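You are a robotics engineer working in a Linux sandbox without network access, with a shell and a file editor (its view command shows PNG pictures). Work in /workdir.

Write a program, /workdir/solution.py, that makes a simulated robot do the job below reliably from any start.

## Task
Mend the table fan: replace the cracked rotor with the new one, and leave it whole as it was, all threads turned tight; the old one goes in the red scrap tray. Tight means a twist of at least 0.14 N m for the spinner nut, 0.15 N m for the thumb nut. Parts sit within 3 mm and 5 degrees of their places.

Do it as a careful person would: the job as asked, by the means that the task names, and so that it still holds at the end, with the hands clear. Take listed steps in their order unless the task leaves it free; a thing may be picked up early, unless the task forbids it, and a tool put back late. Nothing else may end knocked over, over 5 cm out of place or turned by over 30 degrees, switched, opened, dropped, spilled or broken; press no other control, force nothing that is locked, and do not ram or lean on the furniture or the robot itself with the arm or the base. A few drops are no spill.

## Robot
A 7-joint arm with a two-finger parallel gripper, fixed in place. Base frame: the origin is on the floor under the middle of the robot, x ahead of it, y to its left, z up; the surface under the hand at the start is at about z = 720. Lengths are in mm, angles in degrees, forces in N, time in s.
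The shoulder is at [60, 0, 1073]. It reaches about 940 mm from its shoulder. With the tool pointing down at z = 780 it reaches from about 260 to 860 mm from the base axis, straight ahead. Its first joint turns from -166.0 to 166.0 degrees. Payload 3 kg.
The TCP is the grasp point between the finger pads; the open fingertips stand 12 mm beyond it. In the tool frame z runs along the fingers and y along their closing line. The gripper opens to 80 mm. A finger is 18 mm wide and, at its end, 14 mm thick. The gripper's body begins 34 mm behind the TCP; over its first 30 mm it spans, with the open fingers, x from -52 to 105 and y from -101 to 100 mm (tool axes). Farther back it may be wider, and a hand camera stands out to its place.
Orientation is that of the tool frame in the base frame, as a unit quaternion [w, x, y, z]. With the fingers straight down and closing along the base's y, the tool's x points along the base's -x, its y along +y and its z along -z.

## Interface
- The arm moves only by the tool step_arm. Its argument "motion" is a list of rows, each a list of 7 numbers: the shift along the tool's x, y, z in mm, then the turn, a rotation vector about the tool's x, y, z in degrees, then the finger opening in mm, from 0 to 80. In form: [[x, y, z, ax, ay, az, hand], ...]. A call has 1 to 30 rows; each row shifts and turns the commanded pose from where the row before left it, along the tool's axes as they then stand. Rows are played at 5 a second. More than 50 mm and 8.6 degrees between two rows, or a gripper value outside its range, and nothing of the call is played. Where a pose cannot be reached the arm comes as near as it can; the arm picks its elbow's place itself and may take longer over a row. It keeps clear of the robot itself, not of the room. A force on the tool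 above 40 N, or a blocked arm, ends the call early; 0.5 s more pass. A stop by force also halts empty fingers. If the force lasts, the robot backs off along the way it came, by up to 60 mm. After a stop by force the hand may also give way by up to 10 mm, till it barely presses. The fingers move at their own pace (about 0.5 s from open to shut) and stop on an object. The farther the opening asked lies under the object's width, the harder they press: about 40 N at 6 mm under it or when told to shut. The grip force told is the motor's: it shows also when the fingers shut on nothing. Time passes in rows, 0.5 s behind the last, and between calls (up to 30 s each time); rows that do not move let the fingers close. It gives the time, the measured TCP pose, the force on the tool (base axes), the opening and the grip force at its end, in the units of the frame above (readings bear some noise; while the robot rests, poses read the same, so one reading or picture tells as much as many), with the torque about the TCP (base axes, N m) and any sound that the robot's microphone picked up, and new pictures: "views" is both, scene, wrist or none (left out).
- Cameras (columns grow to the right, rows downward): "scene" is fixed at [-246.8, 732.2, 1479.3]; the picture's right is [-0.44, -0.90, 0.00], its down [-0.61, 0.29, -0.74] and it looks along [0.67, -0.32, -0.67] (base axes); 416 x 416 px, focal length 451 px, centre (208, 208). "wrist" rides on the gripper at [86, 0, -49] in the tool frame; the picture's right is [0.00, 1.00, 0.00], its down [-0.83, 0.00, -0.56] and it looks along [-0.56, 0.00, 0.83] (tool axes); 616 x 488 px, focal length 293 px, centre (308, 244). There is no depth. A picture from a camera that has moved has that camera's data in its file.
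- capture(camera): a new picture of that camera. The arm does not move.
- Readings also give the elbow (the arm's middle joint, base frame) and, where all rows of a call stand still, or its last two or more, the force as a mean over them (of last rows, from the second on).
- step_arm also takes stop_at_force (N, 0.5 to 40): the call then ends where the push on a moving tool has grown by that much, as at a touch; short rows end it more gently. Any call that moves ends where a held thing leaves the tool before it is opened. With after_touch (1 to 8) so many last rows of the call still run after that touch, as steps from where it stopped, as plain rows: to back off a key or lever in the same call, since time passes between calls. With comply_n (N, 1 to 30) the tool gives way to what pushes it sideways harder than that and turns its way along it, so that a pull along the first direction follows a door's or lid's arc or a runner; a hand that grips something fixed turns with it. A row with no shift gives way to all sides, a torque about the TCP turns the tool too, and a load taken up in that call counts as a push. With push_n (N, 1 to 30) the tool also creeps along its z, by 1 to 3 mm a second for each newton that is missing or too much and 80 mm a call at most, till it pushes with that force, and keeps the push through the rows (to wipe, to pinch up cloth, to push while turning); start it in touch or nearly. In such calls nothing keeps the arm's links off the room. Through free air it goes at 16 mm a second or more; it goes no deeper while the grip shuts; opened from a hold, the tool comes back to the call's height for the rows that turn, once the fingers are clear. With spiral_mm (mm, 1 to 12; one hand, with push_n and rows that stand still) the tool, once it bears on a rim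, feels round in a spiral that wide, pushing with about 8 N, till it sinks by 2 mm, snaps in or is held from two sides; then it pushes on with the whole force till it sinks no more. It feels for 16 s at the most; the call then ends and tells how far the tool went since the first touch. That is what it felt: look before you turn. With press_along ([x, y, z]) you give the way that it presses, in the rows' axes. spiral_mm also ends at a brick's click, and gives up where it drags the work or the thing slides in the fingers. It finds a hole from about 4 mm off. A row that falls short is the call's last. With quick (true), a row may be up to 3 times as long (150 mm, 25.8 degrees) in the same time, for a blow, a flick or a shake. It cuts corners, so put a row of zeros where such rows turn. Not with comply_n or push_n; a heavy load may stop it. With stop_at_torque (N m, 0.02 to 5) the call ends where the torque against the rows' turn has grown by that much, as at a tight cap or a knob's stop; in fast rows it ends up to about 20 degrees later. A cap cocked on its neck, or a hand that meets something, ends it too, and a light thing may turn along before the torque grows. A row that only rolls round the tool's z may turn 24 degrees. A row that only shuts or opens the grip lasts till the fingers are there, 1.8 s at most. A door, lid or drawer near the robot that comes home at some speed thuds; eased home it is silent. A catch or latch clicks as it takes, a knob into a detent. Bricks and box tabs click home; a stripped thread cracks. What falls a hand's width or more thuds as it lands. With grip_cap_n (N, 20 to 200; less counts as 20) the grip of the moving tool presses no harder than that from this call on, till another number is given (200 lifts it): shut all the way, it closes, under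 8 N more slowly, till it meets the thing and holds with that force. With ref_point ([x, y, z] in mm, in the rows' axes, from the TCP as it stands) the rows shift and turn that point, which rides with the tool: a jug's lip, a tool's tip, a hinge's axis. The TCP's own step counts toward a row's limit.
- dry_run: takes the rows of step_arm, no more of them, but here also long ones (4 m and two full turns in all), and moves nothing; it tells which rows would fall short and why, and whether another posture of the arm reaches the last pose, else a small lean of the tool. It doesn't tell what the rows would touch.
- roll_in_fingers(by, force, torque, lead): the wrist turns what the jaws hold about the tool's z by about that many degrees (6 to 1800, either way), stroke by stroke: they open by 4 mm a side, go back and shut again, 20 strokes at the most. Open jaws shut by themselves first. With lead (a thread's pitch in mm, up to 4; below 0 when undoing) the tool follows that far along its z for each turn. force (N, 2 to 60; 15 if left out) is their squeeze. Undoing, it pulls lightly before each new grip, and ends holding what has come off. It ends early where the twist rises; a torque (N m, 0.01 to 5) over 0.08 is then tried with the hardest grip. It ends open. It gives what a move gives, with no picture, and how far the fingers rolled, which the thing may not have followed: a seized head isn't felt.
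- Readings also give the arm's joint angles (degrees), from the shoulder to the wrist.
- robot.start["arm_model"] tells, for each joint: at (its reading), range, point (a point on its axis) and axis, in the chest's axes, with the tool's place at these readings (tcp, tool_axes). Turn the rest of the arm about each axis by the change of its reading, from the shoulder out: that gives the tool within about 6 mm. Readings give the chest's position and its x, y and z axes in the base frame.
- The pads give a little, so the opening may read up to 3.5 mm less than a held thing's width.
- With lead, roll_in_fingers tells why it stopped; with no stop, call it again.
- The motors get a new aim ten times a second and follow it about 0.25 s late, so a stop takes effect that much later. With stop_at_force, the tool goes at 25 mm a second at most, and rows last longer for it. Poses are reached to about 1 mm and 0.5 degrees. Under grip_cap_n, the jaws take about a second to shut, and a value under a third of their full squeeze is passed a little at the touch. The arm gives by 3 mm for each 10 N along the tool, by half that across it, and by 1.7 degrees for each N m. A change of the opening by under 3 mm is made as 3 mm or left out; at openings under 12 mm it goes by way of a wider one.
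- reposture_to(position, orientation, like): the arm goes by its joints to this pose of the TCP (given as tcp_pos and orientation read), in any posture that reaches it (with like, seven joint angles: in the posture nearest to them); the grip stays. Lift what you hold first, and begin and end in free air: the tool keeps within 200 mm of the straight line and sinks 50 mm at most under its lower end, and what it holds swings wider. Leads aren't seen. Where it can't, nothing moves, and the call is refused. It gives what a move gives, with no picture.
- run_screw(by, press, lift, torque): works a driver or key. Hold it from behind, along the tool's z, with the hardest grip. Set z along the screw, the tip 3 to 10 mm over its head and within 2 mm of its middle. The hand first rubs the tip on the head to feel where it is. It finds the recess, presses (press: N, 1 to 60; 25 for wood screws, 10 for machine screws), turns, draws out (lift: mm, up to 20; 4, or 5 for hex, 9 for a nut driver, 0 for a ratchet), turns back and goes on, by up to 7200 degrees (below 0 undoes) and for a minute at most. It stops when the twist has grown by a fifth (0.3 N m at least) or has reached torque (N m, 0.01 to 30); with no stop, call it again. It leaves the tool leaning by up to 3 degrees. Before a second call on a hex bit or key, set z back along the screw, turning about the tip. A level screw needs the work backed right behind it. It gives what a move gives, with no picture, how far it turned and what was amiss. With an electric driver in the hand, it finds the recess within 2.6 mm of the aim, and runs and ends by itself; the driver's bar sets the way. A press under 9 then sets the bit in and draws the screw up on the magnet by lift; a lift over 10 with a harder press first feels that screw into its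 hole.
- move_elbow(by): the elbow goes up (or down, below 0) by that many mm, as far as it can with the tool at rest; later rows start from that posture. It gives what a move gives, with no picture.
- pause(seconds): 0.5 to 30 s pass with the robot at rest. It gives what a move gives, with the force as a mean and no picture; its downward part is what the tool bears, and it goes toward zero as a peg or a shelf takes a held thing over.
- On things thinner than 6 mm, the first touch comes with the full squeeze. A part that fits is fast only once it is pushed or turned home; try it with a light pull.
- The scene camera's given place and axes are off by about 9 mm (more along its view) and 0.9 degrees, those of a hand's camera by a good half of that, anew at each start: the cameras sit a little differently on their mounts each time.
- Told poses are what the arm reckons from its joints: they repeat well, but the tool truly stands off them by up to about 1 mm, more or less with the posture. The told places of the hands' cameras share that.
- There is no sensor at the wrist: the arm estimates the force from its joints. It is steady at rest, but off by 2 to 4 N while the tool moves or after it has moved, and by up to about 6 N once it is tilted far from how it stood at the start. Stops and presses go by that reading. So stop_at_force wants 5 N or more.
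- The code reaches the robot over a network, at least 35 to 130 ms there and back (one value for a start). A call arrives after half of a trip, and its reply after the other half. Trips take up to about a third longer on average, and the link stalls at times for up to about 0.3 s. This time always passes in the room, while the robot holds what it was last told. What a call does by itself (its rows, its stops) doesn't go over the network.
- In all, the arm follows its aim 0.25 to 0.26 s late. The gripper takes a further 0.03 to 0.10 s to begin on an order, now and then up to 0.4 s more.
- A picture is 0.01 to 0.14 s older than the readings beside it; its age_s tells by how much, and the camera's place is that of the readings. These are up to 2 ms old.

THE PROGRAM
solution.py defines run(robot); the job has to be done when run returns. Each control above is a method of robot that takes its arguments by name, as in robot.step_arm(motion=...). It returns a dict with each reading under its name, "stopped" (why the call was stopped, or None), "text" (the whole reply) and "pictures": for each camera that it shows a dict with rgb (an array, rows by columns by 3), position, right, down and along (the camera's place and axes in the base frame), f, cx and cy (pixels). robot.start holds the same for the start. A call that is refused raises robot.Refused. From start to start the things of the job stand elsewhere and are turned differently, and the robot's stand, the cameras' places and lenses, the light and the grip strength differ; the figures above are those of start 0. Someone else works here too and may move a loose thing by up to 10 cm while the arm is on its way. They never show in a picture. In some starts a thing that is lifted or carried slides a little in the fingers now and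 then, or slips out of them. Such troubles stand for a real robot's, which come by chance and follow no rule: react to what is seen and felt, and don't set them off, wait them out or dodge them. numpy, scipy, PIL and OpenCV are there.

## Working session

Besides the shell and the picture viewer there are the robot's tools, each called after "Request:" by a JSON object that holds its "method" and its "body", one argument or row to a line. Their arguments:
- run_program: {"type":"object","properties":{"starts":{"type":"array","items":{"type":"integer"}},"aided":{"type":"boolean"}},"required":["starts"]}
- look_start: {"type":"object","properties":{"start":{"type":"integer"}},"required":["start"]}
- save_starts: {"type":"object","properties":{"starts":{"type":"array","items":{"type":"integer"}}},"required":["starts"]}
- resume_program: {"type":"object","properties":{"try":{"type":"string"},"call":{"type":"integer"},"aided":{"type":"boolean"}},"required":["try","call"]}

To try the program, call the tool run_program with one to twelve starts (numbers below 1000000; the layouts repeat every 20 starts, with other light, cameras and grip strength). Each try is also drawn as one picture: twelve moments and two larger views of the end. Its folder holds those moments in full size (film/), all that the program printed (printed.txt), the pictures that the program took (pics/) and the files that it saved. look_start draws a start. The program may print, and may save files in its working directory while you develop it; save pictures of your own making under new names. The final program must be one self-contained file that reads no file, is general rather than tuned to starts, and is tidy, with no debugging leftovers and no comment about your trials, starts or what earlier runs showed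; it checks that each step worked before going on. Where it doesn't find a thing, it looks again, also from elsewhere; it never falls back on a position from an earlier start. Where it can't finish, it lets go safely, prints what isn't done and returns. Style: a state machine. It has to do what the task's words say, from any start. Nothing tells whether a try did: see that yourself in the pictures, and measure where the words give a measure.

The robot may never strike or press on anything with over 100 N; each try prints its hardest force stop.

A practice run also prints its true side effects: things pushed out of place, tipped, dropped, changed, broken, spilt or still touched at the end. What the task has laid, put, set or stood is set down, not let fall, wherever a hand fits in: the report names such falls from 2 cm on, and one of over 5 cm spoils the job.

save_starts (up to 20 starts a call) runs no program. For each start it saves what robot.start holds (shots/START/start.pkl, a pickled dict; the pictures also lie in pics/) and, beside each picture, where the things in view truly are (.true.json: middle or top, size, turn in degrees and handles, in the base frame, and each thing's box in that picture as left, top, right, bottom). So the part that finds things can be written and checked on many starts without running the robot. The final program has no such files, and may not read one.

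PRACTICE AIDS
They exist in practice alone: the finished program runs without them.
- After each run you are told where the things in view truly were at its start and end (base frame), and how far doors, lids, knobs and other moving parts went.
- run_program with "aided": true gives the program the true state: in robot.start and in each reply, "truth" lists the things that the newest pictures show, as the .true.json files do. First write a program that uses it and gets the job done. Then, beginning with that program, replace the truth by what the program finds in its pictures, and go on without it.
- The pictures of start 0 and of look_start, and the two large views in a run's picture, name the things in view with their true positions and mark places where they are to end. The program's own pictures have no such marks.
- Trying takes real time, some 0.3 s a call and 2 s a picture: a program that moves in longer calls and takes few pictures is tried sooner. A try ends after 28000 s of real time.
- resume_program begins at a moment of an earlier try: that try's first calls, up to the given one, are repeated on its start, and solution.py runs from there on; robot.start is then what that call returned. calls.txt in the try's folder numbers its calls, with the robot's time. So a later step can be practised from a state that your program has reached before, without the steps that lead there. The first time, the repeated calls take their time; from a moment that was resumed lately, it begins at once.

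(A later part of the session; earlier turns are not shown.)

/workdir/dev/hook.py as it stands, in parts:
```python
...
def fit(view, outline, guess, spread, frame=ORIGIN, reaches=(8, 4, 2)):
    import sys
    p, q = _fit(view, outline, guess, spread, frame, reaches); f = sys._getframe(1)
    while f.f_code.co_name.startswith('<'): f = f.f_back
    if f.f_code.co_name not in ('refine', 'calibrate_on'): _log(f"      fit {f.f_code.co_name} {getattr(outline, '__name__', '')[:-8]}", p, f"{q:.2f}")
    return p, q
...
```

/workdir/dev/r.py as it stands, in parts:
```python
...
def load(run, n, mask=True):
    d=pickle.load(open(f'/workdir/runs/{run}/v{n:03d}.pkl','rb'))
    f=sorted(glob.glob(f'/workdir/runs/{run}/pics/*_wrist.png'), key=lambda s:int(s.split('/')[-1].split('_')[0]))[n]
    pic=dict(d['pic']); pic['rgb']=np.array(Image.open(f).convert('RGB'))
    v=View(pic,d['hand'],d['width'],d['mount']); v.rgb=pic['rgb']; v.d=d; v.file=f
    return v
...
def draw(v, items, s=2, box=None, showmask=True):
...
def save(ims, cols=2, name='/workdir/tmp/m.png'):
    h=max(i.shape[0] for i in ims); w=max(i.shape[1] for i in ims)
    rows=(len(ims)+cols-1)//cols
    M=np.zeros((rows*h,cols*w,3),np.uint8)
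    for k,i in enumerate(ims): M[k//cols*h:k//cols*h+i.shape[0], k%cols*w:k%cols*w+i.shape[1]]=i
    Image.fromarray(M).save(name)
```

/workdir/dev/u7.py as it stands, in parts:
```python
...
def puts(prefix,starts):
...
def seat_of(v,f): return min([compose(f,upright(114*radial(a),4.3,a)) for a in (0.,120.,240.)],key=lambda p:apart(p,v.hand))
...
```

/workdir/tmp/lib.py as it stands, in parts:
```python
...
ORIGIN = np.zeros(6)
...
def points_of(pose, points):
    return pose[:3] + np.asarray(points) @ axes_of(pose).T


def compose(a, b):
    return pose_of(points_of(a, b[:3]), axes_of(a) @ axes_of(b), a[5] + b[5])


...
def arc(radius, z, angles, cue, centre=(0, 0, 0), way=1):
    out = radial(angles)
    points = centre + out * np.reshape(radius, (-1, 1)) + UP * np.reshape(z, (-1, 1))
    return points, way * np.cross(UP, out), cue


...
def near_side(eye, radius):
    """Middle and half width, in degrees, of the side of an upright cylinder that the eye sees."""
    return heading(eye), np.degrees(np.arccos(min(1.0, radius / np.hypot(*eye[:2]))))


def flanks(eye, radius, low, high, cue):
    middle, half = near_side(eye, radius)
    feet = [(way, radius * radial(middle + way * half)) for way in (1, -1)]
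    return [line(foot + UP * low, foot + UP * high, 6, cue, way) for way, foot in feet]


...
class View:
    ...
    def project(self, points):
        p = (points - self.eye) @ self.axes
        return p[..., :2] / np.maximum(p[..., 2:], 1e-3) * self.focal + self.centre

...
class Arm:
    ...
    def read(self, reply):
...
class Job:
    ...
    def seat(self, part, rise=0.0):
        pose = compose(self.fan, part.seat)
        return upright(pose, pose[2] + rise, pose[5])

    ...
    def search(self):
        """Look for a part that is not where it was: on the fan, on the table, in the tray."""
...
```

```bash
cd /workdir; cat > dev/w1.py <<'E'
import re,glob,sys,numpy as np
pre=sys.argv[1]
for f in sorted(glob.glob(f'runs/{pre}_start*/log.txt')):
    L=open(f).read().split('\n'); st=None; out=[]
    for i,l in enumerate(L):
        m=re.match(r'([A-Z_]+) #\d+ rt\d+ (.*)',l)
        if m:
            if out: print(f[5:-8],st[:9],st.split()[1][:5],' | '.join(out)); out=[]
            st=m[1]+' '+m[2]
        if re.search(r'11rt ',l) and st and st.startswith(('TIGHTEN',)):
            def P(l): 
                a=np.array(re.search(r'\[(.*?)\]',l)[1].split(),float); tz=float(re.search(r'Tz(\S+)',l)[1]); y=re.search(r' y(-?\d+) ',l)
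                return a[5],tz,int(y[1]) if y else 0
            a,b,c=P(L[i-1]),P(l),P(L[i+1])
            out.append(f"{a[0]-b[0]:3.0f}{'S' if 'torque grew' in l else 'F' if 'STOP' in l else ' '} n{(a[2]-b[2]+180)%360-180:3d} tz{a[1]:5.2f},{b[1]:5.2f},{c[1]:5.2f}")
E
python3 dev/w1.py 010
```

```text
010_start0 TIGHTEN s spinn  43  n 44 tz 0.04, 0.11, 0.01 |  17S n 16 tz 0.09, 0.04, 0.08 |   2S n -3 tz 0.06,-0.06, 0.00 |   5S n  1 tz 0.04,-0.15, 0.05
010_start0 TIGHTEN t thumb   1S n  1 tz 0.09,-0.14, 0.04 |   2S n  0 tz 0.02,-0.15,-0.05 |   2S n  0 tz 0.09, 0.01, 0.15
010_start0 TIGHTEN t thumb  42S n 40 tz 0.03,-0.23,-0.02 |  13S n 14 tz 0.12,-0.05, 0.02 |  12S n  1 tz 0.07,-0.29, 0.02
010_start0 TIGHTEN t thumb   6S n  0 tz 0.07,-0.38,-0.03 |   8S n -1 tz 0.15,-0.28,-0.01 |  24S n  1 tz-0.04,-0.21, 0.06
010_start10 TIGHTEN s spinn  44  n 44 tz 0.04, 0.17, 0.09 |  14S n 12 tz 0.01, 0.02, 0.12 |   5S n  0 tz 0.04,-0.08, 0.14 |   3S n -1 tz 0.06,-0.11, 0.09
010_start10 TIGHTEN t thumb  44  n 45 tz 0.11, 0.06, 0.07 |  44  n 44 tz 0.04, 0.11, 0.12 |  44  n 44 tz 0.03, 0.10, 0.12 |  44  n 44 tz 0.00, 0.13, 0.00 |  38S n 16 tz 0.11,-0.11, 0.05 |   2S n  4 tz-0.03, 0.14, 0.04 |   1S n  3 tz 0.23, 0.15, 0.18
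010_start11 TIGHTEN s spinn  44  n 44 tz-0.03, 0.13, 0.01 |   8S n  8 tz-0.01,-0.13, 0.07 |   7S n  5 tz 0.11,-0.09, 0.08 |   1S n -2 tz-0.02,-0.04, 0.06
010_start15 TIGHTEN s spinn  44  n 44 tz-0.09,-0.23,-0.24 |  44  n 44 tz 0.02, 0.06, 0.02 |  44  n 44 tz 0.17,-0.04,-0.04 |  44  n 44 tz-0.09, 0.04,-0.09 |  38S n 37 tz-0.19,-0.01, 0.00 |  34S n 35 tz-0.09,-0.16,-0.13 |  20S n 16 tz 0.01,-0.43,-0.02
010_start15 TIGHTEN t thumb  27S n 27 tz-0.16,-0.07, 0.03 |   8S n  4 tz-0.22,-0.02, 0.24 |  10S n  2 tz-0.18,-0.26,-0.10
010_start15 TIGHTEN t thumb  44  n 43 tz 0.08,-0.09,-0.07 |  44S n 44 tz-0.07, 0.07, 0.16 |  11S n  9 tz 0.07,-0.10, 0.07
010_start15 TIGHTEN t thumb  10S n  0 tz-0.12,-0.23, 0.12 |  13S n  0 tz-0.02,-0.23,-0.17 |  12S n  1 tz-0.07,-0.32,-0.05
010_start16 TIGHTEN s spinn  34S n 34 tz 0.07,-0.01, 0.09 |   3S n  2 tz-0.01,-0.28,-0.10 |   3S n  4 tz 0.01,-0.06, 0.11
010_start16 TIGHTEN t thumb  26S n 11 tz 0.04,-0.19, 0.04 |   8S n  6 tz 0.02,-0.09, 0.03 |  43  n  9 tz 0.19, 0.45, 0.09 |   3S n  4 tz 0.27,-0.10, 0.03 |   2S n  1 tz 0.02,-0.15, 0.03 |   2S n  0 tz 0.15,-0.23, 0.09
010_start16 TIGHTEN t thumb  44  n 44 tz 0.10, 0.09, 0.11 |  44  n 45 tz 0.09, 0.02, 0.05 |  44  n 44 tz 0.10, 0.20, 0.17 |  38S n 38 tz 0.01,-0.09, 0.18 |   5S n  8 tz 0.17, 0.01, 0.01
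010_start16 TIGHTEN t thumb   4S n  4 tz 0.16,-0.19,-0.02 |   5S n  1 tz 0.04,-0.19, 0.07 |   5S n  0 tz-0.03,-0.16, 0.09
010_start19 TIGHTEN s spinn   8S n  7 tz 0.01, 0.00, 0.13 |   7S n  0 tz 0.12,-0.19, 0.03 |   3S n -2 tz 0.03, 0.05, 0.13
010_start19 TIGHTEN t thumb  24S n 12 tz 0.25,-0.02, 0.14 |  26S n  3 tz 0.16,-0.28,-0.12 |   2S n  0 tz 0.25,-0.12, 0.01
010_start19 TIGHTEN t thumb  44  n 44 tz-0.08, 0.11, 0.18 |  44  n 44 tz-0.01,-0.03,-0.04 |  44  n 44 tz-0.03, 0.06, 0.10 |  43  n 22 tz 0.27, 0.36, 0.08 |   4S n  5 tz 0.11,-0.14, 0.14 |   4S n  1 tz-0.15,-0.28,-0.06 |   4S n  0 tz 0.03,-0.22,-0.09
010_start19 TIGHTEN t thumb  20S n 21 tz 0.27,-0.19, 0.04 |  20S n  0 tz 0.06,-0.35, 0.01 |   2S n  0 tz 0.00,-0.33, 0.00
010_start3 TIGHTEN s spinn  44  n 44 tz 0.01, 0.29, 0.11 |  12S n 11 tz 0.01,-0.22, 0.00 |   2S n -1 tz-0.07,-0.19,-0.03 |   3S n -1 tz-0.01,-0.15, 0.00
010_start3 TIGHTEN t thumb  16S n  0 tz-0.12,-0.22, 0.03 |  15S n  0 tz-0.04,-0.20, 0.07 |  16S n  1 tz-0.11,-0.24, 0.02
010_start3 TIGHTEN t thumb   2S n  5 tz-0.13, 0.01,-0.05 |   2S n  5 tz 0.02, 0.02, 0.00 |   2S n  3 tz 0.12,-0.27, 0.06
010_start3 TIGHTEN t thumb   1S n  2 tz 0.19,-0.20, 0.06 |   1S n  1 tz 0.12,-0.07, 0.10 |   2S n  0 tz 0.01,-0.23,-0.06
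010_start4 TIGHTEN s spinn   2S n -3 tz-0.07,-0.09, 0.16 |   1S n  1 tz-0.15,-0.30,-0.19 |   2S n -1 tz-0.12, 0.07, 0.06
010_start4 TIGHTEN t thumb  44  n 24 tz 0.00, 0.38, 0.02 |   4S n  6 tz 0.14,-0.36,-0.06 |   6S n  2 tz-0.17,-0.52,-0.23 |   7S n  1 tz-0.08,-0.27, 0.02
010_start4 TIGHTEN t thumb  43  n 19 tz 0.15, 0.24,-0.13 |   1S n  3 tz 0.01,-0.25,-0.02 |   2S n  2 tz-0.05,-0.10, 0.12 |   2S n  2 tz-0.10,-0.23,-0.12
010_start4 TIGHTEN t thumb  44  n 43 tz 0.00, 0.04, 0.01 |  44  n 45 tz-0.05,-0.04,-0.03 |  44  n 44 tz 0.06,-0.10, 0.04 |  44  n 44 tz 0.03, 0.10, 0.03 |   6S n  5 tz-0.15,-0.22,-0.09 |  10S n  7 tz-0.06,-0.17,-0.07 |   7S n  7 tz 0.05,-0.23,-0.15
010_start5 TIGHTEN s spinn  35S n 33 tz 0.07,-0.09,-0.08 |   2S n -2 tz 0.00,-0.01, 0.12 |   5S n  1 tz 0.05,-0.06, 0.18
010_start5 TIGHTEN t thumb  44  n 42 tz-0.01, 0.13, 0.13 |  44  n 40 tz 0.07, 0.23,-0.11 |   4S n  5 tz 0.00,-0.23, 0.03 |   7S n  3 tz 0.02,-0.05, 0.16 |   7S n  1 tz 0.04,-0.13, 0.18
010_start5 TIGHTEN t thumb  26S n  8 tz-0.01,-0.02, 0.14 |  42S n 14 tz 0.16,-0.18,-0.07 |   1S n  4 tz 0.10,-0.12,-0.06
010_start5 TIGHTEN t thumb  18S n 18 tz 0.00, 0.08, 0.09 |  44  n 44 tz 0.08, 0.06, 0.08 |  44  n 44 tz 0.09,-0.08,-0.06 |  44  n 44 tz 0.25, 0.04, 0.05 |  31S n 34 tz 0.02, 0.10,-0.01 |   3S n  5 tz-0.06,-0.14, 0.03
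010_start6 TIGHTEN s spinn   6S n -1 tz 0.19,-0.14, 0.15 |  16S n -1 tz 0.11, 0.02, 0.17 |   3S n -1 tz 0.12, 0.02, 0.07
010_start6 TIGHTEN t thumb  44  n 45 tz 0.17, 0.20, 0.23 |  44  n 43 tz 0.31, 0.13, 0.15 |  35S n 36 tz 0.23, 0.01, 0.17 |   4S n -2 tz 0.25, 0.14, 0.28
010_start6 TIGHTEN t thumb  44  n 45 tz 0.14, 0.23, 0.25 |  44  n 44 tz 0.16, 0.16, 0.13 |  15S n 16 tz 0.08, 0.14, 0.17 |  26S n 18 tz 0.21, 0.02, 0.26
010_start6 TIGHTEN t thumb  44  n 44 tz 0.12, 0.16, 0.16 |  44  n 45 tz 0.34, 0.40, 0.32 |  31S n 31 tz 0.11, 0.23, 0.21 |  44  n 44 tz 0.26, 0.43, 0.13 |   2S n  4 tz 0.07, 0.34, 0.35 |   1S n  3 tz 0.21, 0.07, 0.20 |  43S n  6 tz 0.36, 0.36, 0.31
010_start8 TIGHTEN s spinn   9S n  9 tz 0.07,-0.10, 0.18 |   6S n  4 tz 0.19,-0.05,-0.06 |   1S n -2 tz-0.12,-0.07, 0.06
```

```bash
cd /workdir; for s in 0 3 4 5 6 8 10 11 15 16 19; do echo "== $s"; awk '/^[A-Z_]+ #/{on=($1=="PUT_ON" && $4=="grille"); if(on)c++} {if(/fit follow_fan/ && !on) last=$0; if(on && c==1 && /^PUT_ON/) print "before:",last; if(on && c==1 && /fit follow_fan/) print}' runs/010_start$s/log.txt | sed 's/ *fit follow_fan//' | tr '\n' ';' | sed 's/housing//g; s/  */ /g' ; echo; python3 - <<E
import pickle,glob
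import re
for f in sorted(glob.glob('runs/010_start$s/v*.pkl'))[100:125:24]:
    d=pickle.load(open(f,'rb'))
    for t in d['truth']:
        if 'fan' in t['name'] or 'hous' in t['name']: print('   ',t['name'],t['centre'],t['yaw'])
E
done
```

```text
== 0
before: [485.0 441.7 854.7 -0.0 0.1 46.3] 0.73; [485.2 441.7 855.2 -0.0 -0.0 47.0] 0.63; [485.1 441.4 855.2 -0.1 0.0 46.4] 0.56; [485.2 441.5 855.0 -0.1 0.0 46.5] 0.55; [485.3 441.6 855.1 -0.1 0.0 46.5] 0.54; [485.3 441.5 855.2 -0.1 0.0 46.6] 0.55; [485.2 441.4 855.1 -0.0 0.0 46.4] 0.54;
== 3
before: [490.2 442.7 854.9 0.0 0.0 48.5] 0.90; [490.1 442.8 855.3 -0.0 -0.0 48.8] 0.68; [490.2 443.0 855.2 -0.0 0.0 48.8] 0.65;
== 4
before: [448.4 477.0 854.9 -0.0 -0.0 45.9] 0.87; [448.5 477.0 855.3 -0.0 -0.0 45.8] 0.67; [448.4 477.1 855.4 0.0 0.0 46.0] 0.53; [448.4 477.1 855.4 0.0 0.0 46.0] 0.56; [448.4 476.9 855.3 0.0 -0.0 46.0] 0.55; [448.4 477.4 855.3 -0.0 -0.0 46.0] 0.53; [448.2 477.0 855.3 -0.0 0.0 46.0] 0.54;
== 5
before: [411.3 438.1 854.6 -0.0 -0.0 47.4] 0.83; [411.3 438.2 855.3 -0.0 -0.0 47.7] 0.68; [411.2 438.3 855.0 -0.0 -0.0 47.5] 0.50; [411.3 438.3 855.1 -0.0 -0.0 47.5] 0.52; [411.0 438.0 855.1 0.0 -0.0 47.3] 0.53;
== 6
before: [484.4 370.5 854.7 -0.1 0.0 45.8] 0.89; [484.4 370.5 855.2 -0.0 -0.0 46.0] 0.68; [484.3 370.6 855.0 0.0 -0.0 45.9] 0.52; [484.4 370.6 855.0 -0.0 -0.0 46.0] 0.52; [484.4 370.6 855.0 -0.0 -0.0 46.0] 0.52; [484.3 370.7 854.8 0.0 -0.0 46.0] 0.50; [484.4 370.6 855.1 -0.0 0.0 45.9] 0.52;
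== 8
before: [448.6 474.1 854.9 -0.1 -0.0 47.1] 0.90; [448.5 474.2 855.5 0.0 -0.0 47.1] 0.60; [448.4 474.3 855.2 -0.0 0.0 45.9] 0.43; [448.3 474.3 855.1 0.0 -0.0 45.1] 0.47; [448.6 474.4 855.3 0.0 -0.0 44.0] 0.41; [448.6 474.2 855.3 0.0 -0.0 43.4] 0.44; [448.6 474.4 855.2 0.0 0.0 42.3] 0.46;
== 10
before: [376.6 406.5 854.8 -0.0 0.0 45.8] 0.88; [376.5 406.4 855.3 -0.0 0.0 45.9] 0.71; [376.4 406.7 855.2 -0.0 0.0 45.8] 0.60; [376.5 406.6 855.1 0.0 0.0 45.8] 0.61; [376.5 406.5 855.4 -0.0 0.0 45.9] 0.59; [376.6 406.6 855.3 -0.0 0.0 45.9] 0.60; [376.6 406.6 855.4 -0.0 0.0 45.9] 0.60;
== 11
before: [342.5 371.6 854.9 -0.1 0.0 46.4] 0.84; [342.6 371.3 855.4 -0.0 -0.0 46.5] 0.62; [342.8 371.3 855.3 -0.0 0.0 45.2] 0.52; [342.5 371.2 855.2 -0.0 0.0 44.5] 0.55; [342.8 371.3 855.2 -0.0 -0.0 44.2] 0.55; [342.6 371.3 855.2 -0.0 0.0 43.4] 0.48; [342.8 371.4 855.3 -0.0 -0.0 42.7] 0.51;
    teal table fan [351.0, 380.0, 794.0] -43.0
    teal table fan [351.0, 380.0, 794.0] -43.0
== 15
before: [412.4 370.7 854.5 -0.1 0.1 46.2] 0.87; [412.3 370.4 854.9 -0.1 -0.0 46.3] 0.65; [412.3 370.5 854.9 -0.0 0.0 46.3] 0.62;
== 16
before: [554.9 442.3 854.8 -0.0 0.0 45.6] 0.91; [555.3 441.9 855.3 -0.0 0.0 45.7] 0.63; [555.1 442.0 855.3 0.0 0.0 45.7] 0.59; [555.2 442.2 855.3 -0.0 0.0 45.7] 0.56;
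    teal table fan [563.0, 451.0, 794.0] -44.0
    teal table fan [563.0, 451.0, 794.0] -44.0
== 19
before: [343.9 440.3 855.3 -0.0 -0.0 48.2] 0.67; [343.9 440.3 855.7 0.0 -0.0 46.2] 0.73; [343.6 440.1 855.5 0.0 -0.0 46.2] 0.59;Traceback (most recent call last):
  File "<stdin>", line 6, in <module>
KeyError: 'centre'
Traceback (most recent call last):
  File "<stdin>", line 6, in <module>
KeyError: 'centre'
Traceback (most recent call last):
  File "<stdin>", line 6, in <module>
KeyError: 'centre'
Traceback (most recent call last):
  File "<stdin>", line 6, in <module>
KeyError: 'centre'
Traceback (most recent call last):
  File "<stdin>", line 6, in <module>
KeyError: 'centre'
Traceback (most recent call last):
  File "<stdin>", line 6, in <module>
KeyError: 'centre'
Traceback (most recent call last):
  File "<stdin>", line 6, in <module>
KeyError: 'centre'
Traceback (most recent call last):
  File "<stdin>", line 6, in <module>
KeyError: 'centre'
Traceback (most recent call last):
  File "<stdin>", line 6, in <module>
KeyError: 'centre'
```

```bash
cd /workdir; python3 - <<E
import pickle
d=pickle.load(open('runs/010_start8/v110.pkl','rb'))
for t in d['truth']: print(t)
E
cat dev/drift.py; cat runs/010_start*/printed.txt | cut -c1-150
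```

```text
{'name': 'new rotor', 'centre': [450.0, 480.0, 827.0], 'size': [166.0, 165.0, 38.0], 'yaw': 0.0, 'tilt': 0, 'foot_top_z': [808.0, 846.0], 'handles': [[448.0, 476.0, 839.0]]}
{'name': 'front grille', 'centre': [737.0, 50.0, 740.0], 'size': [219.0, 227.0, 40.0], 'yaw': -43.0, 'tilt': 0, 'foot_top_z': [720.0, 760.0], 'handles': [[730.0, 41.0, 752.0]]}
{'name': 'spinner nut', 'centre': [94.0, 741.0, 924.0], 'size': [32.0, 32.0, 19.0], 'yaw': -171.0, 'tilt': 0, 'foot_top_z': [915.0, 934.0]}
{'name': 'thumb nut', 'centre': [154.0, 566.0, 728.0], 'size': [23.0, 23.0, 16.0], 'yaw': -99.0, 'tilt': 0, 'foot_top_z': [720.0, 736.0]}
{'name': 'thumb nut', 'centre': [210.0, 525.0, 728.0], 'size': [23.0, 23.0, 16.0], 'yaw': 133.0, 'tilt': 0, 'foot_top_z': [720.0, 736.0]}
{'name': 'thumb nut', 'centre': [85.0, 660.0, 728.0], 'size': [23.0, 23.0, 16.0], 'yaw': -115.0, 'tilt': 0, 'foot_top_z': [720.0, 736.0]}
{'name': 'cracked rotor', 'centre': [623.0, 270.0, 743.0], 'size': [166.0, 165.0, 38.0], 'yaw': -114.0, 'tilt': 0, 'foot_top_z': [724.0, 762.0], 'handles': [[620.0, 274.0, 755.0]]}
{'name': 'fan scrap', 'top': [621.0, 274.0, 724.0], 'size': [214.0, 214.0], 'yaw': -52.0}
import sys,re
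for run in sys.argv[1:]:
    out=[];last=None;st=None
    for l in open(f'/workdir/runs/{run}/log.txt'):
        m=re.search(r'fit follow_fan \w+ \[\s*(\S+)\s+(\S+)\s+\S+\s+\S+\s+\S+\s+(\S+)\] (\S+)',l)
        if m and float(m[4])>.55: last=[float(x) for x in m.groups()[:3]]
        if l.startswith('    = mount'): 
            v=re.findall(r'\[(.*?)\]',l)[1].split(); first=[float(v[0]),float(v[1]),float(v[5])]
        m=re.match(r'([A-Z_]+) #(\d+) rt\d+ (\w+)',l)
        if m and m[1] in('UNSCREW','SET_DOWN','PUT_ON','TIGHTEN','INSPECT') and last and len(out)<22: out.append(f"{m[1][:3]}{m[3][0]}({last[0]-first[0]:.0f},{last[1]-first[1]:.0f},{last[2]-first[2]:.1f})")
    print(run,' '.join(out))
The fan has its new rotor and is closed tight; the cracked rotor lies in the tray.
#489 screw_on: the thumb nut is not seen on its thread
#509 pick_up: the thumb nut is not seen where it was
#524 pick_up: the arm did not get there (None)
#529 pick_up: the thumb nut is not seen where it was
Stopped, because the thumb nut is not seen where it was. Not done:
- the thumb nut is still to go to the fan
- the thumb nut is still to go to the fan
#267 pick_up: the new rotor is not seen where it was
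#408 put_on: the grille is not in its seat
#413 pick_up: the fan is not seen where it was
#419 find_fan: a thing is not seen anywhere near its place
#424 find_fan: a thing is not seen anywhere near its place
Stopped, because a thing is not seen anywhere near its place. Not done:
- the grille is still to go to the fan
- the thumb nut is still to go to the fan
- the thumb nut is still to go to the fan
- the thumb nut is still to go to the fan
The fan has its new rotor and is closed tight; the cracked rotor lies in the tray.
The fan has its new rotor and is closed tight; the cracked rotor lies in the tray.
#81 unscrew: the fan is not seen where it was
#93 unscrew: the fan is not seen where it was
#105 unscrew: the fan is not seen where it was
#117 unscrew: the fan is not seen where it was
Stopped, because the fan is not seen where it was. Not done:
- the thumb nut is still to go to the table
- the thumb nut is still to go to the table
- the grille is still to go to the table
- the spinner nut is still to go to the table
- the cracked rotor is still to go to the tray
- the new rotor is still to go to the fan
- the spinner nut is still to go to the fan
- the grille is still to go to the fan
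- the thumb nut is still to go to the fan
- the thumb nut is still to go to the fan
- the thumb nut is still to go to the fan
#229 pick_up: the spinner nut does not come off
The fan has its new rotor and is closed tight; the cracked rotor lies in the tray.
The fan has its new rotor and is closed tight; the cracked rotor lies in the tray.
#215 unscrew: the spinner nut is not seen on its thread
#227 unscrew: the spinner nut is not seen on its thread
The fan has its new rotor and is closed tight; the cracked rotor lies in the tray.
#353 pick_up: the grille is not seen where it was
The fan has its new rotor and is closed tight; the cracked rotor lies in the tray.
The fan has its new rotor and is closed tight; the cracked rotor lies in the tray.
#382 put_on: the grille does not go down
#431 screw_on: the fan is not seen where it was
#440 screw_on: the fingers met something beside the thumb nut
#448 screw_on: the thumb nut is not seen on its thread
#470 pick_up: the thumb nut is not seen where it was
Stopped, because the thumb nut is not seen where it was. Not done:
- the thumb nut is still to go to the fan
- the thumb nut is still to go to the fan
- the thumb nut is still to go to the fan
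```

```bash
cd /workdir/dev; awk '/^[A-Z_]+ #/{on=($1=="PUT_ON" && $4=="grille"); if(on)c++} on && c==1' ../runs/010_start8/log.txt | cut -c1-200 | head -60
```

```text
PUT_ON #361 rt3412 grille HAND > FAN
  #362 780s 12r [448.3 474.3 952.1  -0.3   0.1 107.0] F [ 0.5 -0.8 -0.9] Tz-0.07 w41.4 ff43.6 T(448 475 b913 y-43 t0) 
  #363 780s LOOK133 [448.6 474.0 952.5  -0.2   0.1 107.0] F [-0.3 -1.0 -0.5] Tz-0.11 w41.4 ff43.8 T(448 474 b913 y-43 t0) 
      fit look grille [ -0.2  -0.1 -38.6  -0.3  -0.0 -59.9] 0.77
      fit look grille [ -0.2  -0.1 -38.6  -0.3  -0.0 -59.9] 0.77
      fit follow_fan housing [448.5 474.2 855.5   0.0  -0.0  47.1] 0.60
  #364 783s 7rf [447.9 474.8 919.2  -0.2   0.1 107.0] F [-0.9  0.6 -0.2] Tz0.1 w41.4 ff43.6 T(447 475 b880 y-43 t0) 
  #365 783s LOOK134 [448.0 474.9 919.2  -0.2   0.1 107.0] F [-1.0  0.7 -0.5] Tz0.11 w41.4 ff43.9 T(447 475 b880 y-43 t0) 
      fit look grille [ -0.2  -0.1 -38.6  -0.2  -0.0 -59.9] 0.78
      fit look grille [ -0.2  -0.1 -38.6  -0.2  -0.0 -59.9] 0.78
      fit follow_fan housing [448.4 474.3 855.2  -0.0   0.0  45.9] 0.43
  #366 784s 1rf [448.9 474.8 918.8  -0.2   0.1 106.0] F [-2.5 -0.5 -0.8] Tz0.13 w41.4 ff44.3 T(448 475 b880 y-44 t0) 
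  #367 785s LOOK135 [448.9 474.8 918.9  -0.2   0.1 106.0] F [-2.4 -0.4 -0.6] Tz0.13 w41.4 ff44.2 T(448 475 b880 y-44 t0) 
      fit look grille [ -0.3  -0.1 -38.6  -0.2  -0.1 -59.9] 0.79
      fit look grille [ -0.3  -0.1 -38.6  -0.2  -0.0 -59.9] 0.79
      fit follow_fan housing [448.3 474.3 855.1   0.0  -0.0  45.1] 0.47
  #368 786s 1rf [448.3 475.0 918.6  -0.2   0.6 105.0] F [-1.1 -0.4 -0.6] Tz0.08 w41.4 ff43.9 T(447 475 b879 y-45 t0) 
  #369 787s LOOK136 [448.4 475.0 918.6  -0.2   0.6 105.0] F [-1.2 -0.5 -0.8] Tz0.1 w41.4 ff44.1 T(448 475 b879 y-45 t0) 
      fit look grille [ -0.2  -0.0 -38.4  -0.2  -0.1 -59.9] 0.78
      fit look grille [ -0.2  -0.0 -38.4  -0.2  -0.1 -59.9] 0.78
      fit follow_fan housing [448.6 474.4 855.3   0.0  -0.0  44.0] 0.41
  #370 788s 1rf [448.2 474.2 919.3  -0.2   0.1 104.0] F [-1.0  1.3 -0.9] Tz0.03 w41.4 ff44.0 T(448 474 b880 y-46 t0) 
  #371 789s LOOK137 [448.1 474.2 918.9  -0.2   0.1 104.0] F [-0.9  1.1 -0.9] Tz0.03 w41.4 ff43.8 T(448 474 b880 y-46 t0) 
      fit look grille [ -0.4  -0.4 -38.6  -0.2  -0.1 -59.9] 0.79
      fit look grille [ -0.4  -0.4 -38.7  -0.2  -0.1 -59.9] 0.79
      fit follow_fan housing [448.6 474.2 855.3   0.0  -0.0  43.4] 0.44
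  #372 790s 1rf [448.1 474.3 919.5  -0.0   0.2 103.2] F [-0.8 -0.9 -2.1] Tz0.04 w41.4 ff43.9 T(448 475 b880 y-47 t0) 
  #373 791s LOOK138 [448.3 474.7 919.0  -0.0   0.2 103.2] F [-0.1 -0.1 -1.6] Tz0.08 w41.4 ff44.3 T(448 475 b880 y-47 t0) 
      fit look grille [ -0.2  -0.5 -38.7  -0.4  -0.2 -60.0] 0.79
      fit look grille [ -0.2  -0.5 -38.7  -0.4  -0.2 -60.0] 0.79
      fit follow_fan housing [448.6 474.4 855.2   0.0   0.0  42.3] 0.46
  #374 792s 1rf [448.4 474.7 918.7  -0.0   0.2 102.2] F [-0.3 -0.7 -1.2] Tz0.11 w41.4 ff43.7 T(448 475 b879 y-48 t0) 
  #375 794s 14rf [448.9 475.6 906.5  -0.3   0.1 102.3] F [-0.2 -1.2  0.4] Tz0.1 w41.4 ff43.9 T(448 476 b868 y-48 t0) STOP stopped in row 9: the force on the tool changed by as much as was asked; th
  #376 795s LOOK139 [448.7 474.4 906.7  -0.3   0.1 102.3] F [ 0.3 -0.5 -1.0] Tz0.09 w41.4 ff43.7 T(448 475 b868 y-48 t0) 
      fit look grille [ -0.5   0.0 -38.4  -0.2  -0.3 -60.1] 0.81
      fit look grille [ -0.5   0.0 -38.4  -0.2  -0.3 -60.1] 0.81
  #377 797s 11rf [449.0 474.7 906.7  -0.3   0.1 102.3] F [-0.9  0.9 -0.1] Tz0.09 w41.4 ff43.5 T(448 475 b868 y-48 t0) STOP stopped in row 4: the force on the tool changed by as much as was asked; th
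  #378 798s LOOK140 [449.0 474.7 906.7  -0.3   0.1 102.3] F [-1.2  0.8 -0.4] Tz0.12 w41.4 ff44.1 T(448 475 b868 y-48 t0) 
      fit look grille [ -0.4   0.1 -38.4  -0.2  -0.3 -60.1] 0.80
      fit look grille [ -0.4   0.0 -38.5  -0.2  -0.3 -60.1] 0.80
  #379 803s 2rn/m [449.1 472.3 899.5  -0.5   3.5 101.6] F [-0.7 -1.5  1.7] Tz0.13 w41.4 ff44.2 T(448 472 b851 y-49 t4) STOP stopped in row 2: it sank and bears again, or is held from two sides; the c
  #380 804s LOOK141 [449.3 472.4 899.5  -0.5   3.5 101.6] F [-1.1 -1.3  1.4] Tz0.18 w41.4 ff43.8 T(448 472 b851 y-49 t4) 
      fit look grille [ -0.3  -0.2 -38.3  -0.1  -0.7 -60.4] 0.81
      fit look grille [ -0.3  -0.2 -38.3  -0.1  -0.7 -60.4] 0.81
  #381 805s 5rf [449.5 472.4 899.5  -0.5   3.5 101.6] F [-2.1 -0.3  0.1] Tz0.19 w41.4 ff44.0 T(449 472 b851 y-49 t4) STOP stopped in row 4: the force on the tool changed by as much as was asked; th
  #382 806s LOOK142 [449.5 472.5 899.5  -0.5   3.5 101.6] F [-2.0 -0.6 -0.1] Tz0.17 w41.4 ff44.1 T(449 472 b851 y-49 t4) 
      fit look grille [ -0.3  -0.2 -38.3  -0.1  -0.7 -60.4] 0.81
      fit look grille [ -0.3  -0.2 -38.3  -0.1  -0.7 -60.4] 0.81
!! put_on: Trouble the grille does not go down
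```

```bash
cd /workdir/dev; cat > w2.py <<'E'
from r import *
f=np.array([448.6,474.1,854.9,0,0,47.1])
ims=[draw(load('010_start8',n),[(housing_outline,f)],s=1) for n in (133,134)]
ims+= [draw(load('010_start8',n),[(housing_outline,f)],s=1) for n in (127,128)]
save(ims,2)
E
python3 w2.py; grep -n "LOOK12[5-9]" ../runs/010_start8/log.txt | cut -c1-120
```

```text
756:  #338 749s LOOK125 [448.2 475.0 862.6  -0.0   0.2  95.7] F [-1.2 -0.6 -0.7] Tz0.03 w38.9 ff0.1 T(448 475 b846 y-48 
768:  #344 756s LOOK126 [447.9 475.2 863.2   0.0   0.0  95.5] F [-0.9  0.7  0.5] Tz0.03 w38.9 ff0.1 T(448 475 b846 y-52 
780:  #350 762s LOOK127 [448.3 475.2 862.8   0.0   0.0  95.7] F [-0.9  0.2 -0.2] Tz0.08 w38.9 ff0.2 T(448 475 b846 y-50 
790:  #353 767s LOOK128 [729.9  40.8 924.6   0.0  -0.3 106.7] F [-1.8 -0.3  0.5] Tz0.31 w59.8 ff0.1 T(730 41 b720 y-43 t
793:  #355 769s LOOK129 [729.1  40.0 790.7   0.2   0.1 107.1] F [-2.3 -0.4  1.4] Tz0.08 w59.8 ff0.2 T(730 41 b720 y-43 t
```

View /workdir/tmp/m.png

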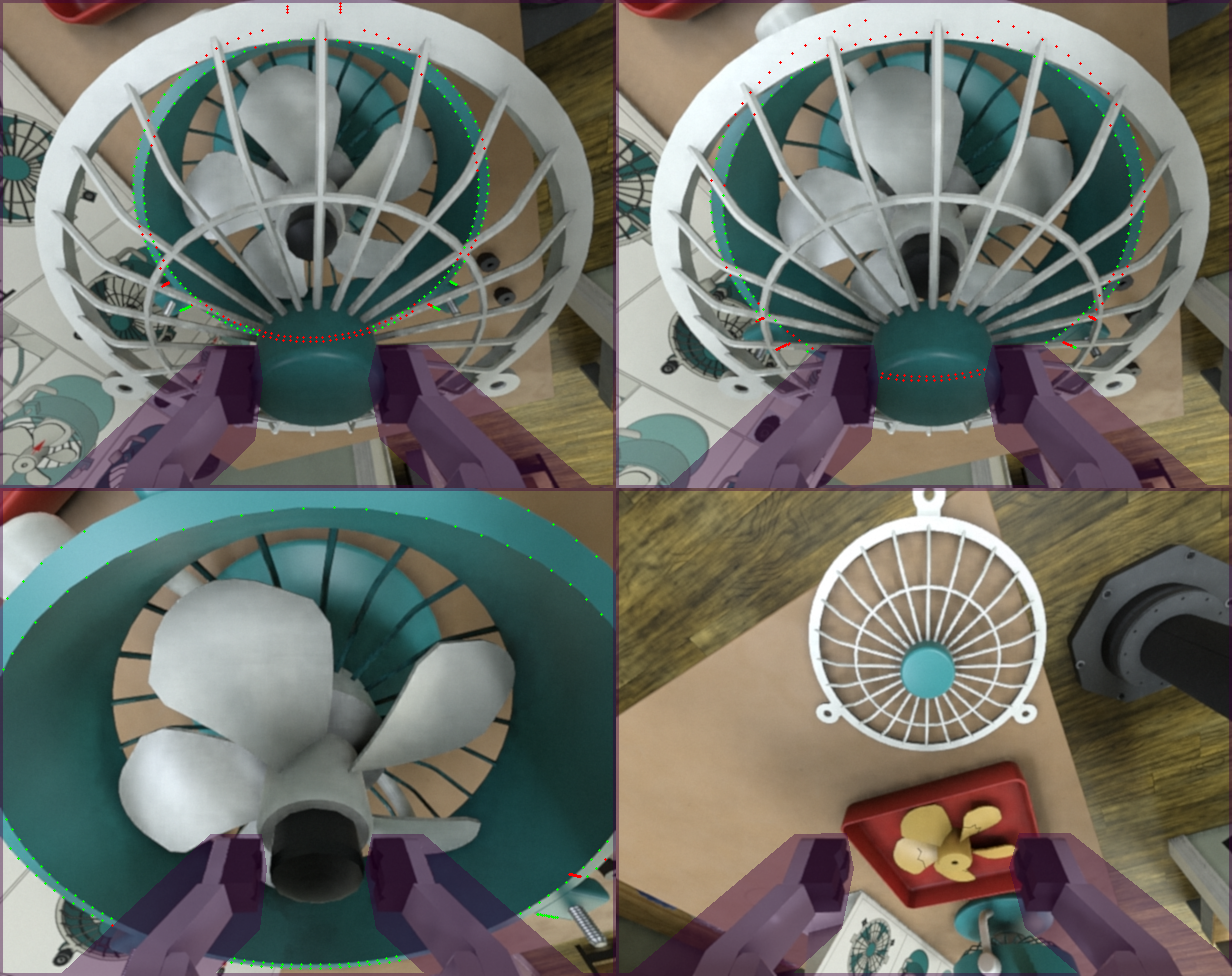

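```bash
cd /workdir/dev; cat > w3.py <<'E'
from u7 import *
def stud_outline(eye):
    middle, half = near_side(eye, 3.0)
    return flanks(eye, 3.0, 4.5, 8.0, "dark") + [arc(3.0, 8.7, middle + np.linspace(half, 360 - half, 15), "dark")]
ims=[]
for run,out in puts('010',(0,3,4,5,6,10,15,16,19)):
    n,f=out[0]; v=load(run,n); seat=seat_of(v,f)
    fr=np.r_[seat[:5],v.hand[5]]
    p,q=fit(v,stud_outline,ORIGIN,(1.5,1.5,0,0,0,0),fr,(5,3,2))
    # the truth of the nut at the end
    last=load(run,max(int(x[-7:-4]) for x in glob.glob(f'/workdir/runs/{run}/v*.pkl')))
    print(run,n,p[:2],round(q,2),'hand z',round(v.hand[2]-f[2]))
    c=v.project(points_of(seat,[0,0,4])).round().astype(int)
    ims.append(draw(v,[(stud_outline,compose(fr,p))],s=4,box=(c[0]-22,c[1]-22,c[0]+22,c[1]+22),showmask=False))
save(ims,7)
E
python3 w3.py
```

```text
010_start0 144 [-1.4  0.3] 0.96 hand z 76
010_start0 165 [-0.7 -0.3] 1.0 hand z 75
010_start0 185 [-1.2  0.8] 0.81 hand z 75
010_start3 141 [-1.1  0.1] 0.89 hand z 75
010_start3 164 [-0.5 -0.6] 0.96 hand z 75
010_start3 184 [-1.0  0.1] 0.85 hand z 76
010_start4 158 [-0.7  0.5] 1.0 hand z 75
010_start4 183 [-1.7  0.5] 0.85 hand z 76
010_start4 208 [-2.2  0.3] 0.85 hand z 75
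010_start5 147 [-1.5  1.1] 0.78 hand z 75
010_start5 169 [-1.8  0.4] 0.85 hand z 77
010_start5 191 [-2.5  0.2] 0.85 hand z 75
010_start6 149 [-1.7  0.7] 0.96 hand z 75
010_start6 170 [-1.9  0.5] 0.89 hand z 74
010_start6 191 [-2.6 -0.1] 0.81 hand z 74
010_start10 146 [-1.2 -0.1] 1.0 hand z 75
010_start10 169 [-1.4  0.3] 0.89 hand z 74
010_start15 148 [-1.7 -0.1] 0.96 hand z 75
010_start15 172 [-2.1 -0.3] 0.74 hand z 76
010_start15 196 [-1.9 -0.5] 0.89 hand z 77
010_start16 141 [-2.0 -0.6] 1.0 hand z 76
010_start16 167 [-0.6 -0.2] 1.0 hand z 75
010_start16 192 [-1.5  0.3] 0.85 hand z 75
010_start19 150 [-2.0  0.0] 0.81 hand z 75
010_start19 178 [-0.5  0.1] 1.0 hand z 75
010_start19 205 [-1.5  0.4] 0.81 hand z 75
```

View /workdir/tmp/m.png

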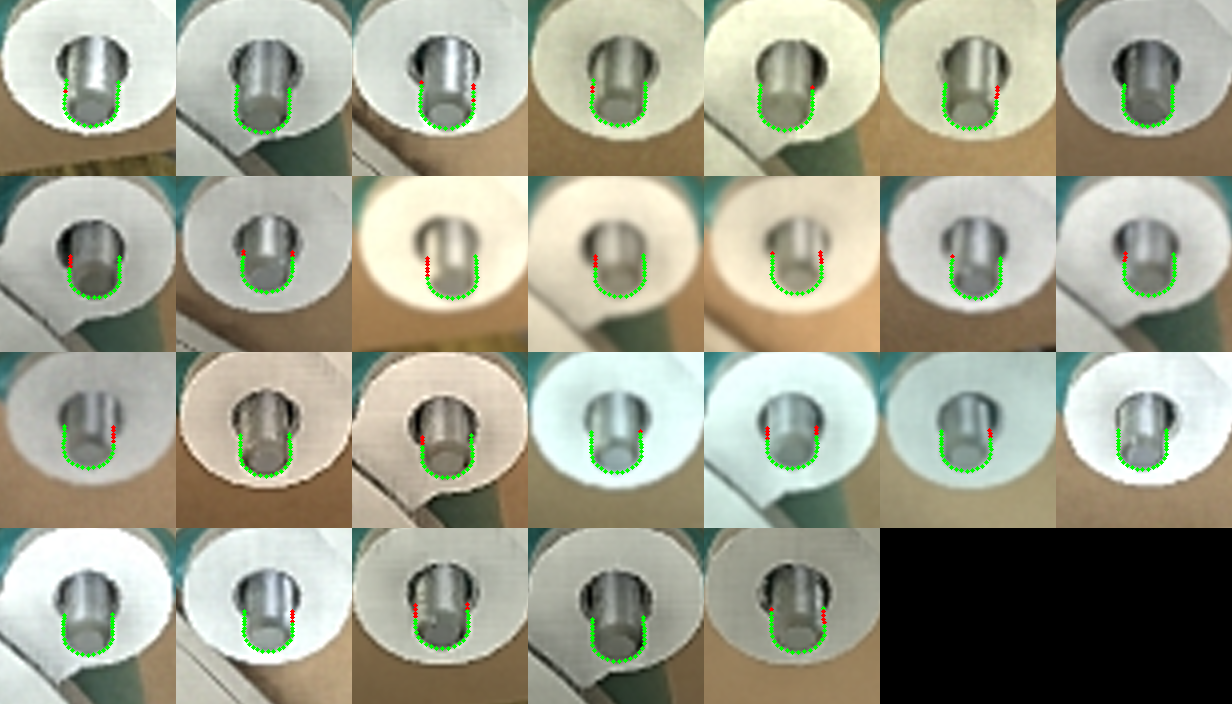

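```bash
cd /workdir/dev; awk '/^PUT_ON.*thumb/{c++} c==2' ../runs/010_start10/log.txt | cut -c1-190 | head -75
```

```text
PUT_ON #472 rt4231 thumb nut HAND > FAN
  #473 980s 7r [405.8 296.2 929.5   0.1  -0.2 154.1] F [ 1.2 -1.5 -0.2] Tz0.02 w21.3 ff36.2 T(404 297 b913 y-57 t0) 
  #474 981s LOOK169 [405.7 296.1 929.5  -0.1  -0.2 154.0] F [ 1.2 -1.5 -0.2] Tz0.02 w21.3 ff35.5 T(404 297 b913 y-57 t0) 
      fit look nut [  0.8  -0.1 -15.2   0.0   0.0 180.0] 0.89
      fit look nut [  0.7  -0.1 -19.2   0.0   0.0 180.0] 0.13
      fit follow_fan grille [375.0 406.5 855.2   0.0  -0.0  46.1] 0.78
  #475 984s 8rf [406.9 296.9 889.5  -0.2   0.2 154.0] F [ 0.5 -0.2  0.8] Tz0.12 w21.3 ff35.6 T(405 298 b873 y-57 t0) 
  #476 984s LOOK170 [406.9 297.0 889.6  -0.2   0.2 154.0] F [ 0.4 -0.3  1.0] Tz0.12 w21.3 ff35.8 T(405 298 b873 y-57 t0) 
      fit look nut [  0.8   0.0 -15.0   0.0   0.0 180.0] 0.73
      fit look nut [  0.8  -0.1 -19.0   0.0   0.0 180.0] 0.15
      fit follow_fan grille [374.8 406.5 855.3   0.0   0.0  45.8] 0.74
  #477 985s 1rf [407.2 296.7 889.6   0.2  -0.1 154.0] F [ 0.2 -0.4  0.7] Tz0.13 w21.3 ff36.1 T(406 297 b873 y-57 t0) 
  #478 986s LOOK171 [407.1 296.7 889.5   0.2  -0.1 154.0] F [ 0.5 -0.8  0.4] Tz0.15 w21.3 ff36.0 T(406 297 b873 y-57 t0) 
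      fit look nut [  0.8   0.0 -15.1   0.0   0.0 180.0] 0.75
      fit look nut [  0.9   0.0 -15.1   0.0   0.0 180.0] 0.75
      fit follow_fan grille [375.0 406.6 855.3   0.1   0.0  45.9] 0.72
  #479 988s 8rf [407.1 296.3 882.9   0.2  -0.1 154.0] F [-0.5  1.8  0.1] Tz0.04 w23.1 ff36.3 T(408 297 b864 y-28 t22) STOP stopped in row 8: the force on the tool changed by as much as was a
  #480 989s LOOK172 [407.1 296.3 882.9   0.2  -0.1 154.0] F [-0.3  2.0 -0.5] Tz0.04 w23.1 ff36.4 T(408 297 b864 y-28 t22) 
      fit look nut [  0.9   0.1 -14.4   0.0   0.0 180.0] 0.40
      fit look nut [  0.9   0.0 -19.9   0.0   0.0 180.0] 0.19
  #481 991s 3rf [407.1 296.3 883.0   0.3  -0.1 154.0] F [ 0.3  1.0 -1.1] Tz0.04 w23.1 ff36.3 T(408 297 b864 y-28 t22) STOP stopped in row 3: the force on the tool changed by as much as was a
  #482 992s LOOK173 [407.2 296.3 882.9   0.3  -0.1 154.0] F [ 0.2  1.0 -1.2] Tz0.04 w23.1 ff36.5 T(408 297 b864 y-28 t22) 
      fit look nut [  0.9   0.1 -14.5   0.0   0.0 180.0] 0.40
      fit look nut [  0.8   0.0 -19.8   0.0   0.0 180.0] 0.18
  #483 998s 2rn/m [405.8 293.9 879.7   0.3  -0.7 153.5] F [-1.3  0.9  1.2] Tz0.07 w23.1 ff35.9 T(407 294 b863 y-26 t14) STOP stopped in row 2: it sank and bears again, or is held from two si
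  #484 999s LOOK174 [405.8 293.8 879.8   0.3  -0.6 153.5] F [-1.5  1.1  1.0] Tz0.07 w23.1 ff35.9 T(407 294 b863 y-26 t14) 
      fit look nut [  0.8   0.0 -14.1   0.0   0.0 180.0] 0.51
      fit look nut [  0.9   0.0 -16.1   0.0   0.0 180.0] 0.15
  #485 1000s 2rf [405.8 293.9 879.7   0.3  -0.7 153.5] F [-1.8 -0.3  4.5] Tz0.08 w23.1 ff35.9 T(407 294 b863 y-26 t14) 
  #486 1001s LOOK175 [405.8 294.0 879.6   0.4  -0.4 153.5] F [-2.6  1.8  4.6] Tz0.07 w23.1 ff36.2 T(407 294 b862 y-26 t14) 
      fit look nut [  0.7   0.1 -14.0   0.0   0.0 180.0] 0.49
      fit look nut [  0.7   0.1 -14.1   0.0   0.0 180.0] 0.45
SCREW_ON #486 rt4355 thumb nut HAND > FAN
  #487 1011s 30rt [406.5 293.2 875.7   0.1  -0.6 153.7] F [ 0.7  0.0 -1.1] Tz-0.03 w29.0 ff0.0 T(404 294 b864 y59 t0) 
  #488 1012s LOOK176 [406.5 293.2 875.7   0.1  -0.6 153.7] F [ 1.0 -0.6 -0.2] Tz-0.05 w29.0 ff0.1 T(404 294 b864 y59 t0) 
      fit follow_fan grille [375.5 404.1 855.4   0.0  -0.0  46.3] 0.65
      fit rise_on_thread nut [ 0.0  0.6 -0.2  0.0  0.0  0.0] 0.29
      fit rise_on_thread nut [ 0.0 -0.3  3.6  0.0  0.0  0.0] 0.15
      fit rise_on_thread nut [-0.0  1.2  7.2  0.0  0.0  0.0] 0.28
  #489 1013s LOOK177 [406.5 293.2 875.7   0.1  -0.6 153.7] F [ 1.1 -0.6 -0.2] Tz-0.04 w29.0 ff0.1 T(404 294 b864 y59 t0) 
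      fit follow_fan grille [375.5 404.0 855.4   0.0  -0.0  46.3] 0.68
      fit rise_on_thread nut [ 0.0  0.9 -0.3  0.0  0.0  0.0] 0.34
      fit rise_on_thread nut [ 0.0 -0.4  3.6  0.0  0.0  0.0] 0.16
      fit rise_on_thread nut [0.0 1.2 7.3 0.0 0.0 0.0] 0.24
!! screw_on: Trouble the thumb nut is not seen on its thread
BACK_OFF #489 rt4410 thumb nut UNKNOWN > FAN
  #490 1014s 1r [406.5 293.2 875.7   0.1  -0.6 153.7] F [ 1.2 -0.6 -0.1] Tz-0.05 w29.0 ff0.1 T(404 294 b864 y59 t0) 
  #491 1015s 5rf [406.3 293.1 901.6   0.1  -0.6 153.7] F [ 1.5  0.7 -0.6] Tz0.03 w29.0 ff0.1 T(404 294 b864 y59 t0) 
  #492 1016s 1r [406.6 292.9 923.7   0.1  -0.6 153.7] F [ 0.4 -0.5 -0.4] Tz0.02 w29.0 ff0.0 T(404 294 b864 y59 t0) 
CHOOSE #492 rt4417 thumb nut UNKNOWN > FAN
SEARCH #492 rt4417 thumb nut UNKNOWN > FAN
  #493 1018s 6r [407.4 294.9 924.0   0.1  -0.1 105.8] F [ 1.6 -0.5  0.2] Tz0.26 w60.2 ff0.0 T(404 294 b864 y59 t0) 
  #494 1019s LOOK178 [407.4 295.0 924.0   0.0  -0.2 106.1] F [ 1.6 -0.4  0.1] Tz0.26 w60.2 ff0.1 T(404 294 b864 y59 t0) 
      fit locate_on_fan nut [406.7 294.5 860.0   0.0   0.0 286.3] 0.21
      fit locate_on_fan nut [406.7 294.4 864.3   0.0   0.0 286.3] 0.22
      fit locate_on_fan nut [406.7 294.4 865.5   0.0   0.0 286.3] 0.19
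  #495 1021s 9r [384.3 274.6 924.5   0.0   0.0  40.3] F [-0.3  1.5 -0.9] Tz0.06 w60.2 ff0.0 T(404 294 b864 y59 t0) 
  #496 1022s LOOK179 [384.3 274.9 924.4   0.0   0.0  40.6] F [-0.2  0.7 -0.9] Tz0.06 w60.2 ff0.0 T(404 294 b864 y59 t0) 
      find dark []
  #497 1024s 3r [307.0 369.6 924.1  -0.1  -0.1  55.9] F [1.7 1.5 0.0] Tz0.02 w60.2 ff0.2 T(266 434 b859 y-60 t0) 
  #498 1025s LOOK180 [306.8 369.6 924.0  -0.1  -0.1  55.9] F [2.1 0.7 1.1] Tz0.03 w60.2 ff0.0 T(266 434 b859 y-60 t0) 
      find dark []
  #499 1029s 6r [464.1 184.0 923.1   0.2   0.0  24.5] F [ 0.1  0.6 -2.1] Tz-0.02 w60.2 ff0.0 T(404 294 b864 y59 t0) 
  #500 1030s LOOK181 [464.4 182.7 923.0   0.2   0.2  24.4] F [ 0.5 -0.8 -2.6] Tz-0.04 w60.2 ff0.1 T(404 294 b864 y59 t0) 
      find dark []
  #501 1032s 4r [319.3 219.2 924.4   0.0  -0.1  40.2] F [ 0.0  1.9 -0.6] Tz0.07 w60.2 ff0.0 T(404 294 b864 y59 t0) 
  #502 1033s LOOK182 [319.9 219.0 924.5   0.1   0.1  40.2] F [0.7 1.5 0.5] Tz0.08 w60.2 ff0.1 T(404 294 b864 y59 t0) 
      find dark []
  #503 1036s 5r [483.9 360.7 924.3  -0.1   0.1  40.2] F [ 1.4  0.8 -0.3] Tz0.06 w60.2 ff0.0 T(404 294 b864 y59 t0) 
  #504 1036s LOOK183 [484.0 360.4 924.0  -0.1  -0.0  40.2] F [-0.4  0.8 -1.1] Tz0.04 w60.2 ff0.0 T(404 294 b864 y59 t0) 
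      find dark []
  #505 1040s 7r [227.9 463.9 923.5   0.0  -0.4  70.0] F [-0.5  3.6 -1.1] Tz0.02 w60.2 ff0.0 T(266 434 b859 y-60 t0) 
  #506 1040s LOOK184 [228.7 463.8 923.5  -0.1  -0.3  70.0] F [-0.4  3.5 -1.1] Tz0.02 w60.2 ff0.0 T(266 434 b859 y-60 t0) 
      find dark [(array([299.9, 639.8, 720.0,  -0.0,  -0.0,   0.0]), 1.0), (array([299.9, 639.7, 720.1,  -0.0,  -0.0,   0.0]), 1.0), (array([388.5, 458.5, 720.0,  -0.0,   0.0,   0.0]), 0.58)
CHOOSE #506 rt4475 thumb nut TABLE > FAN
```

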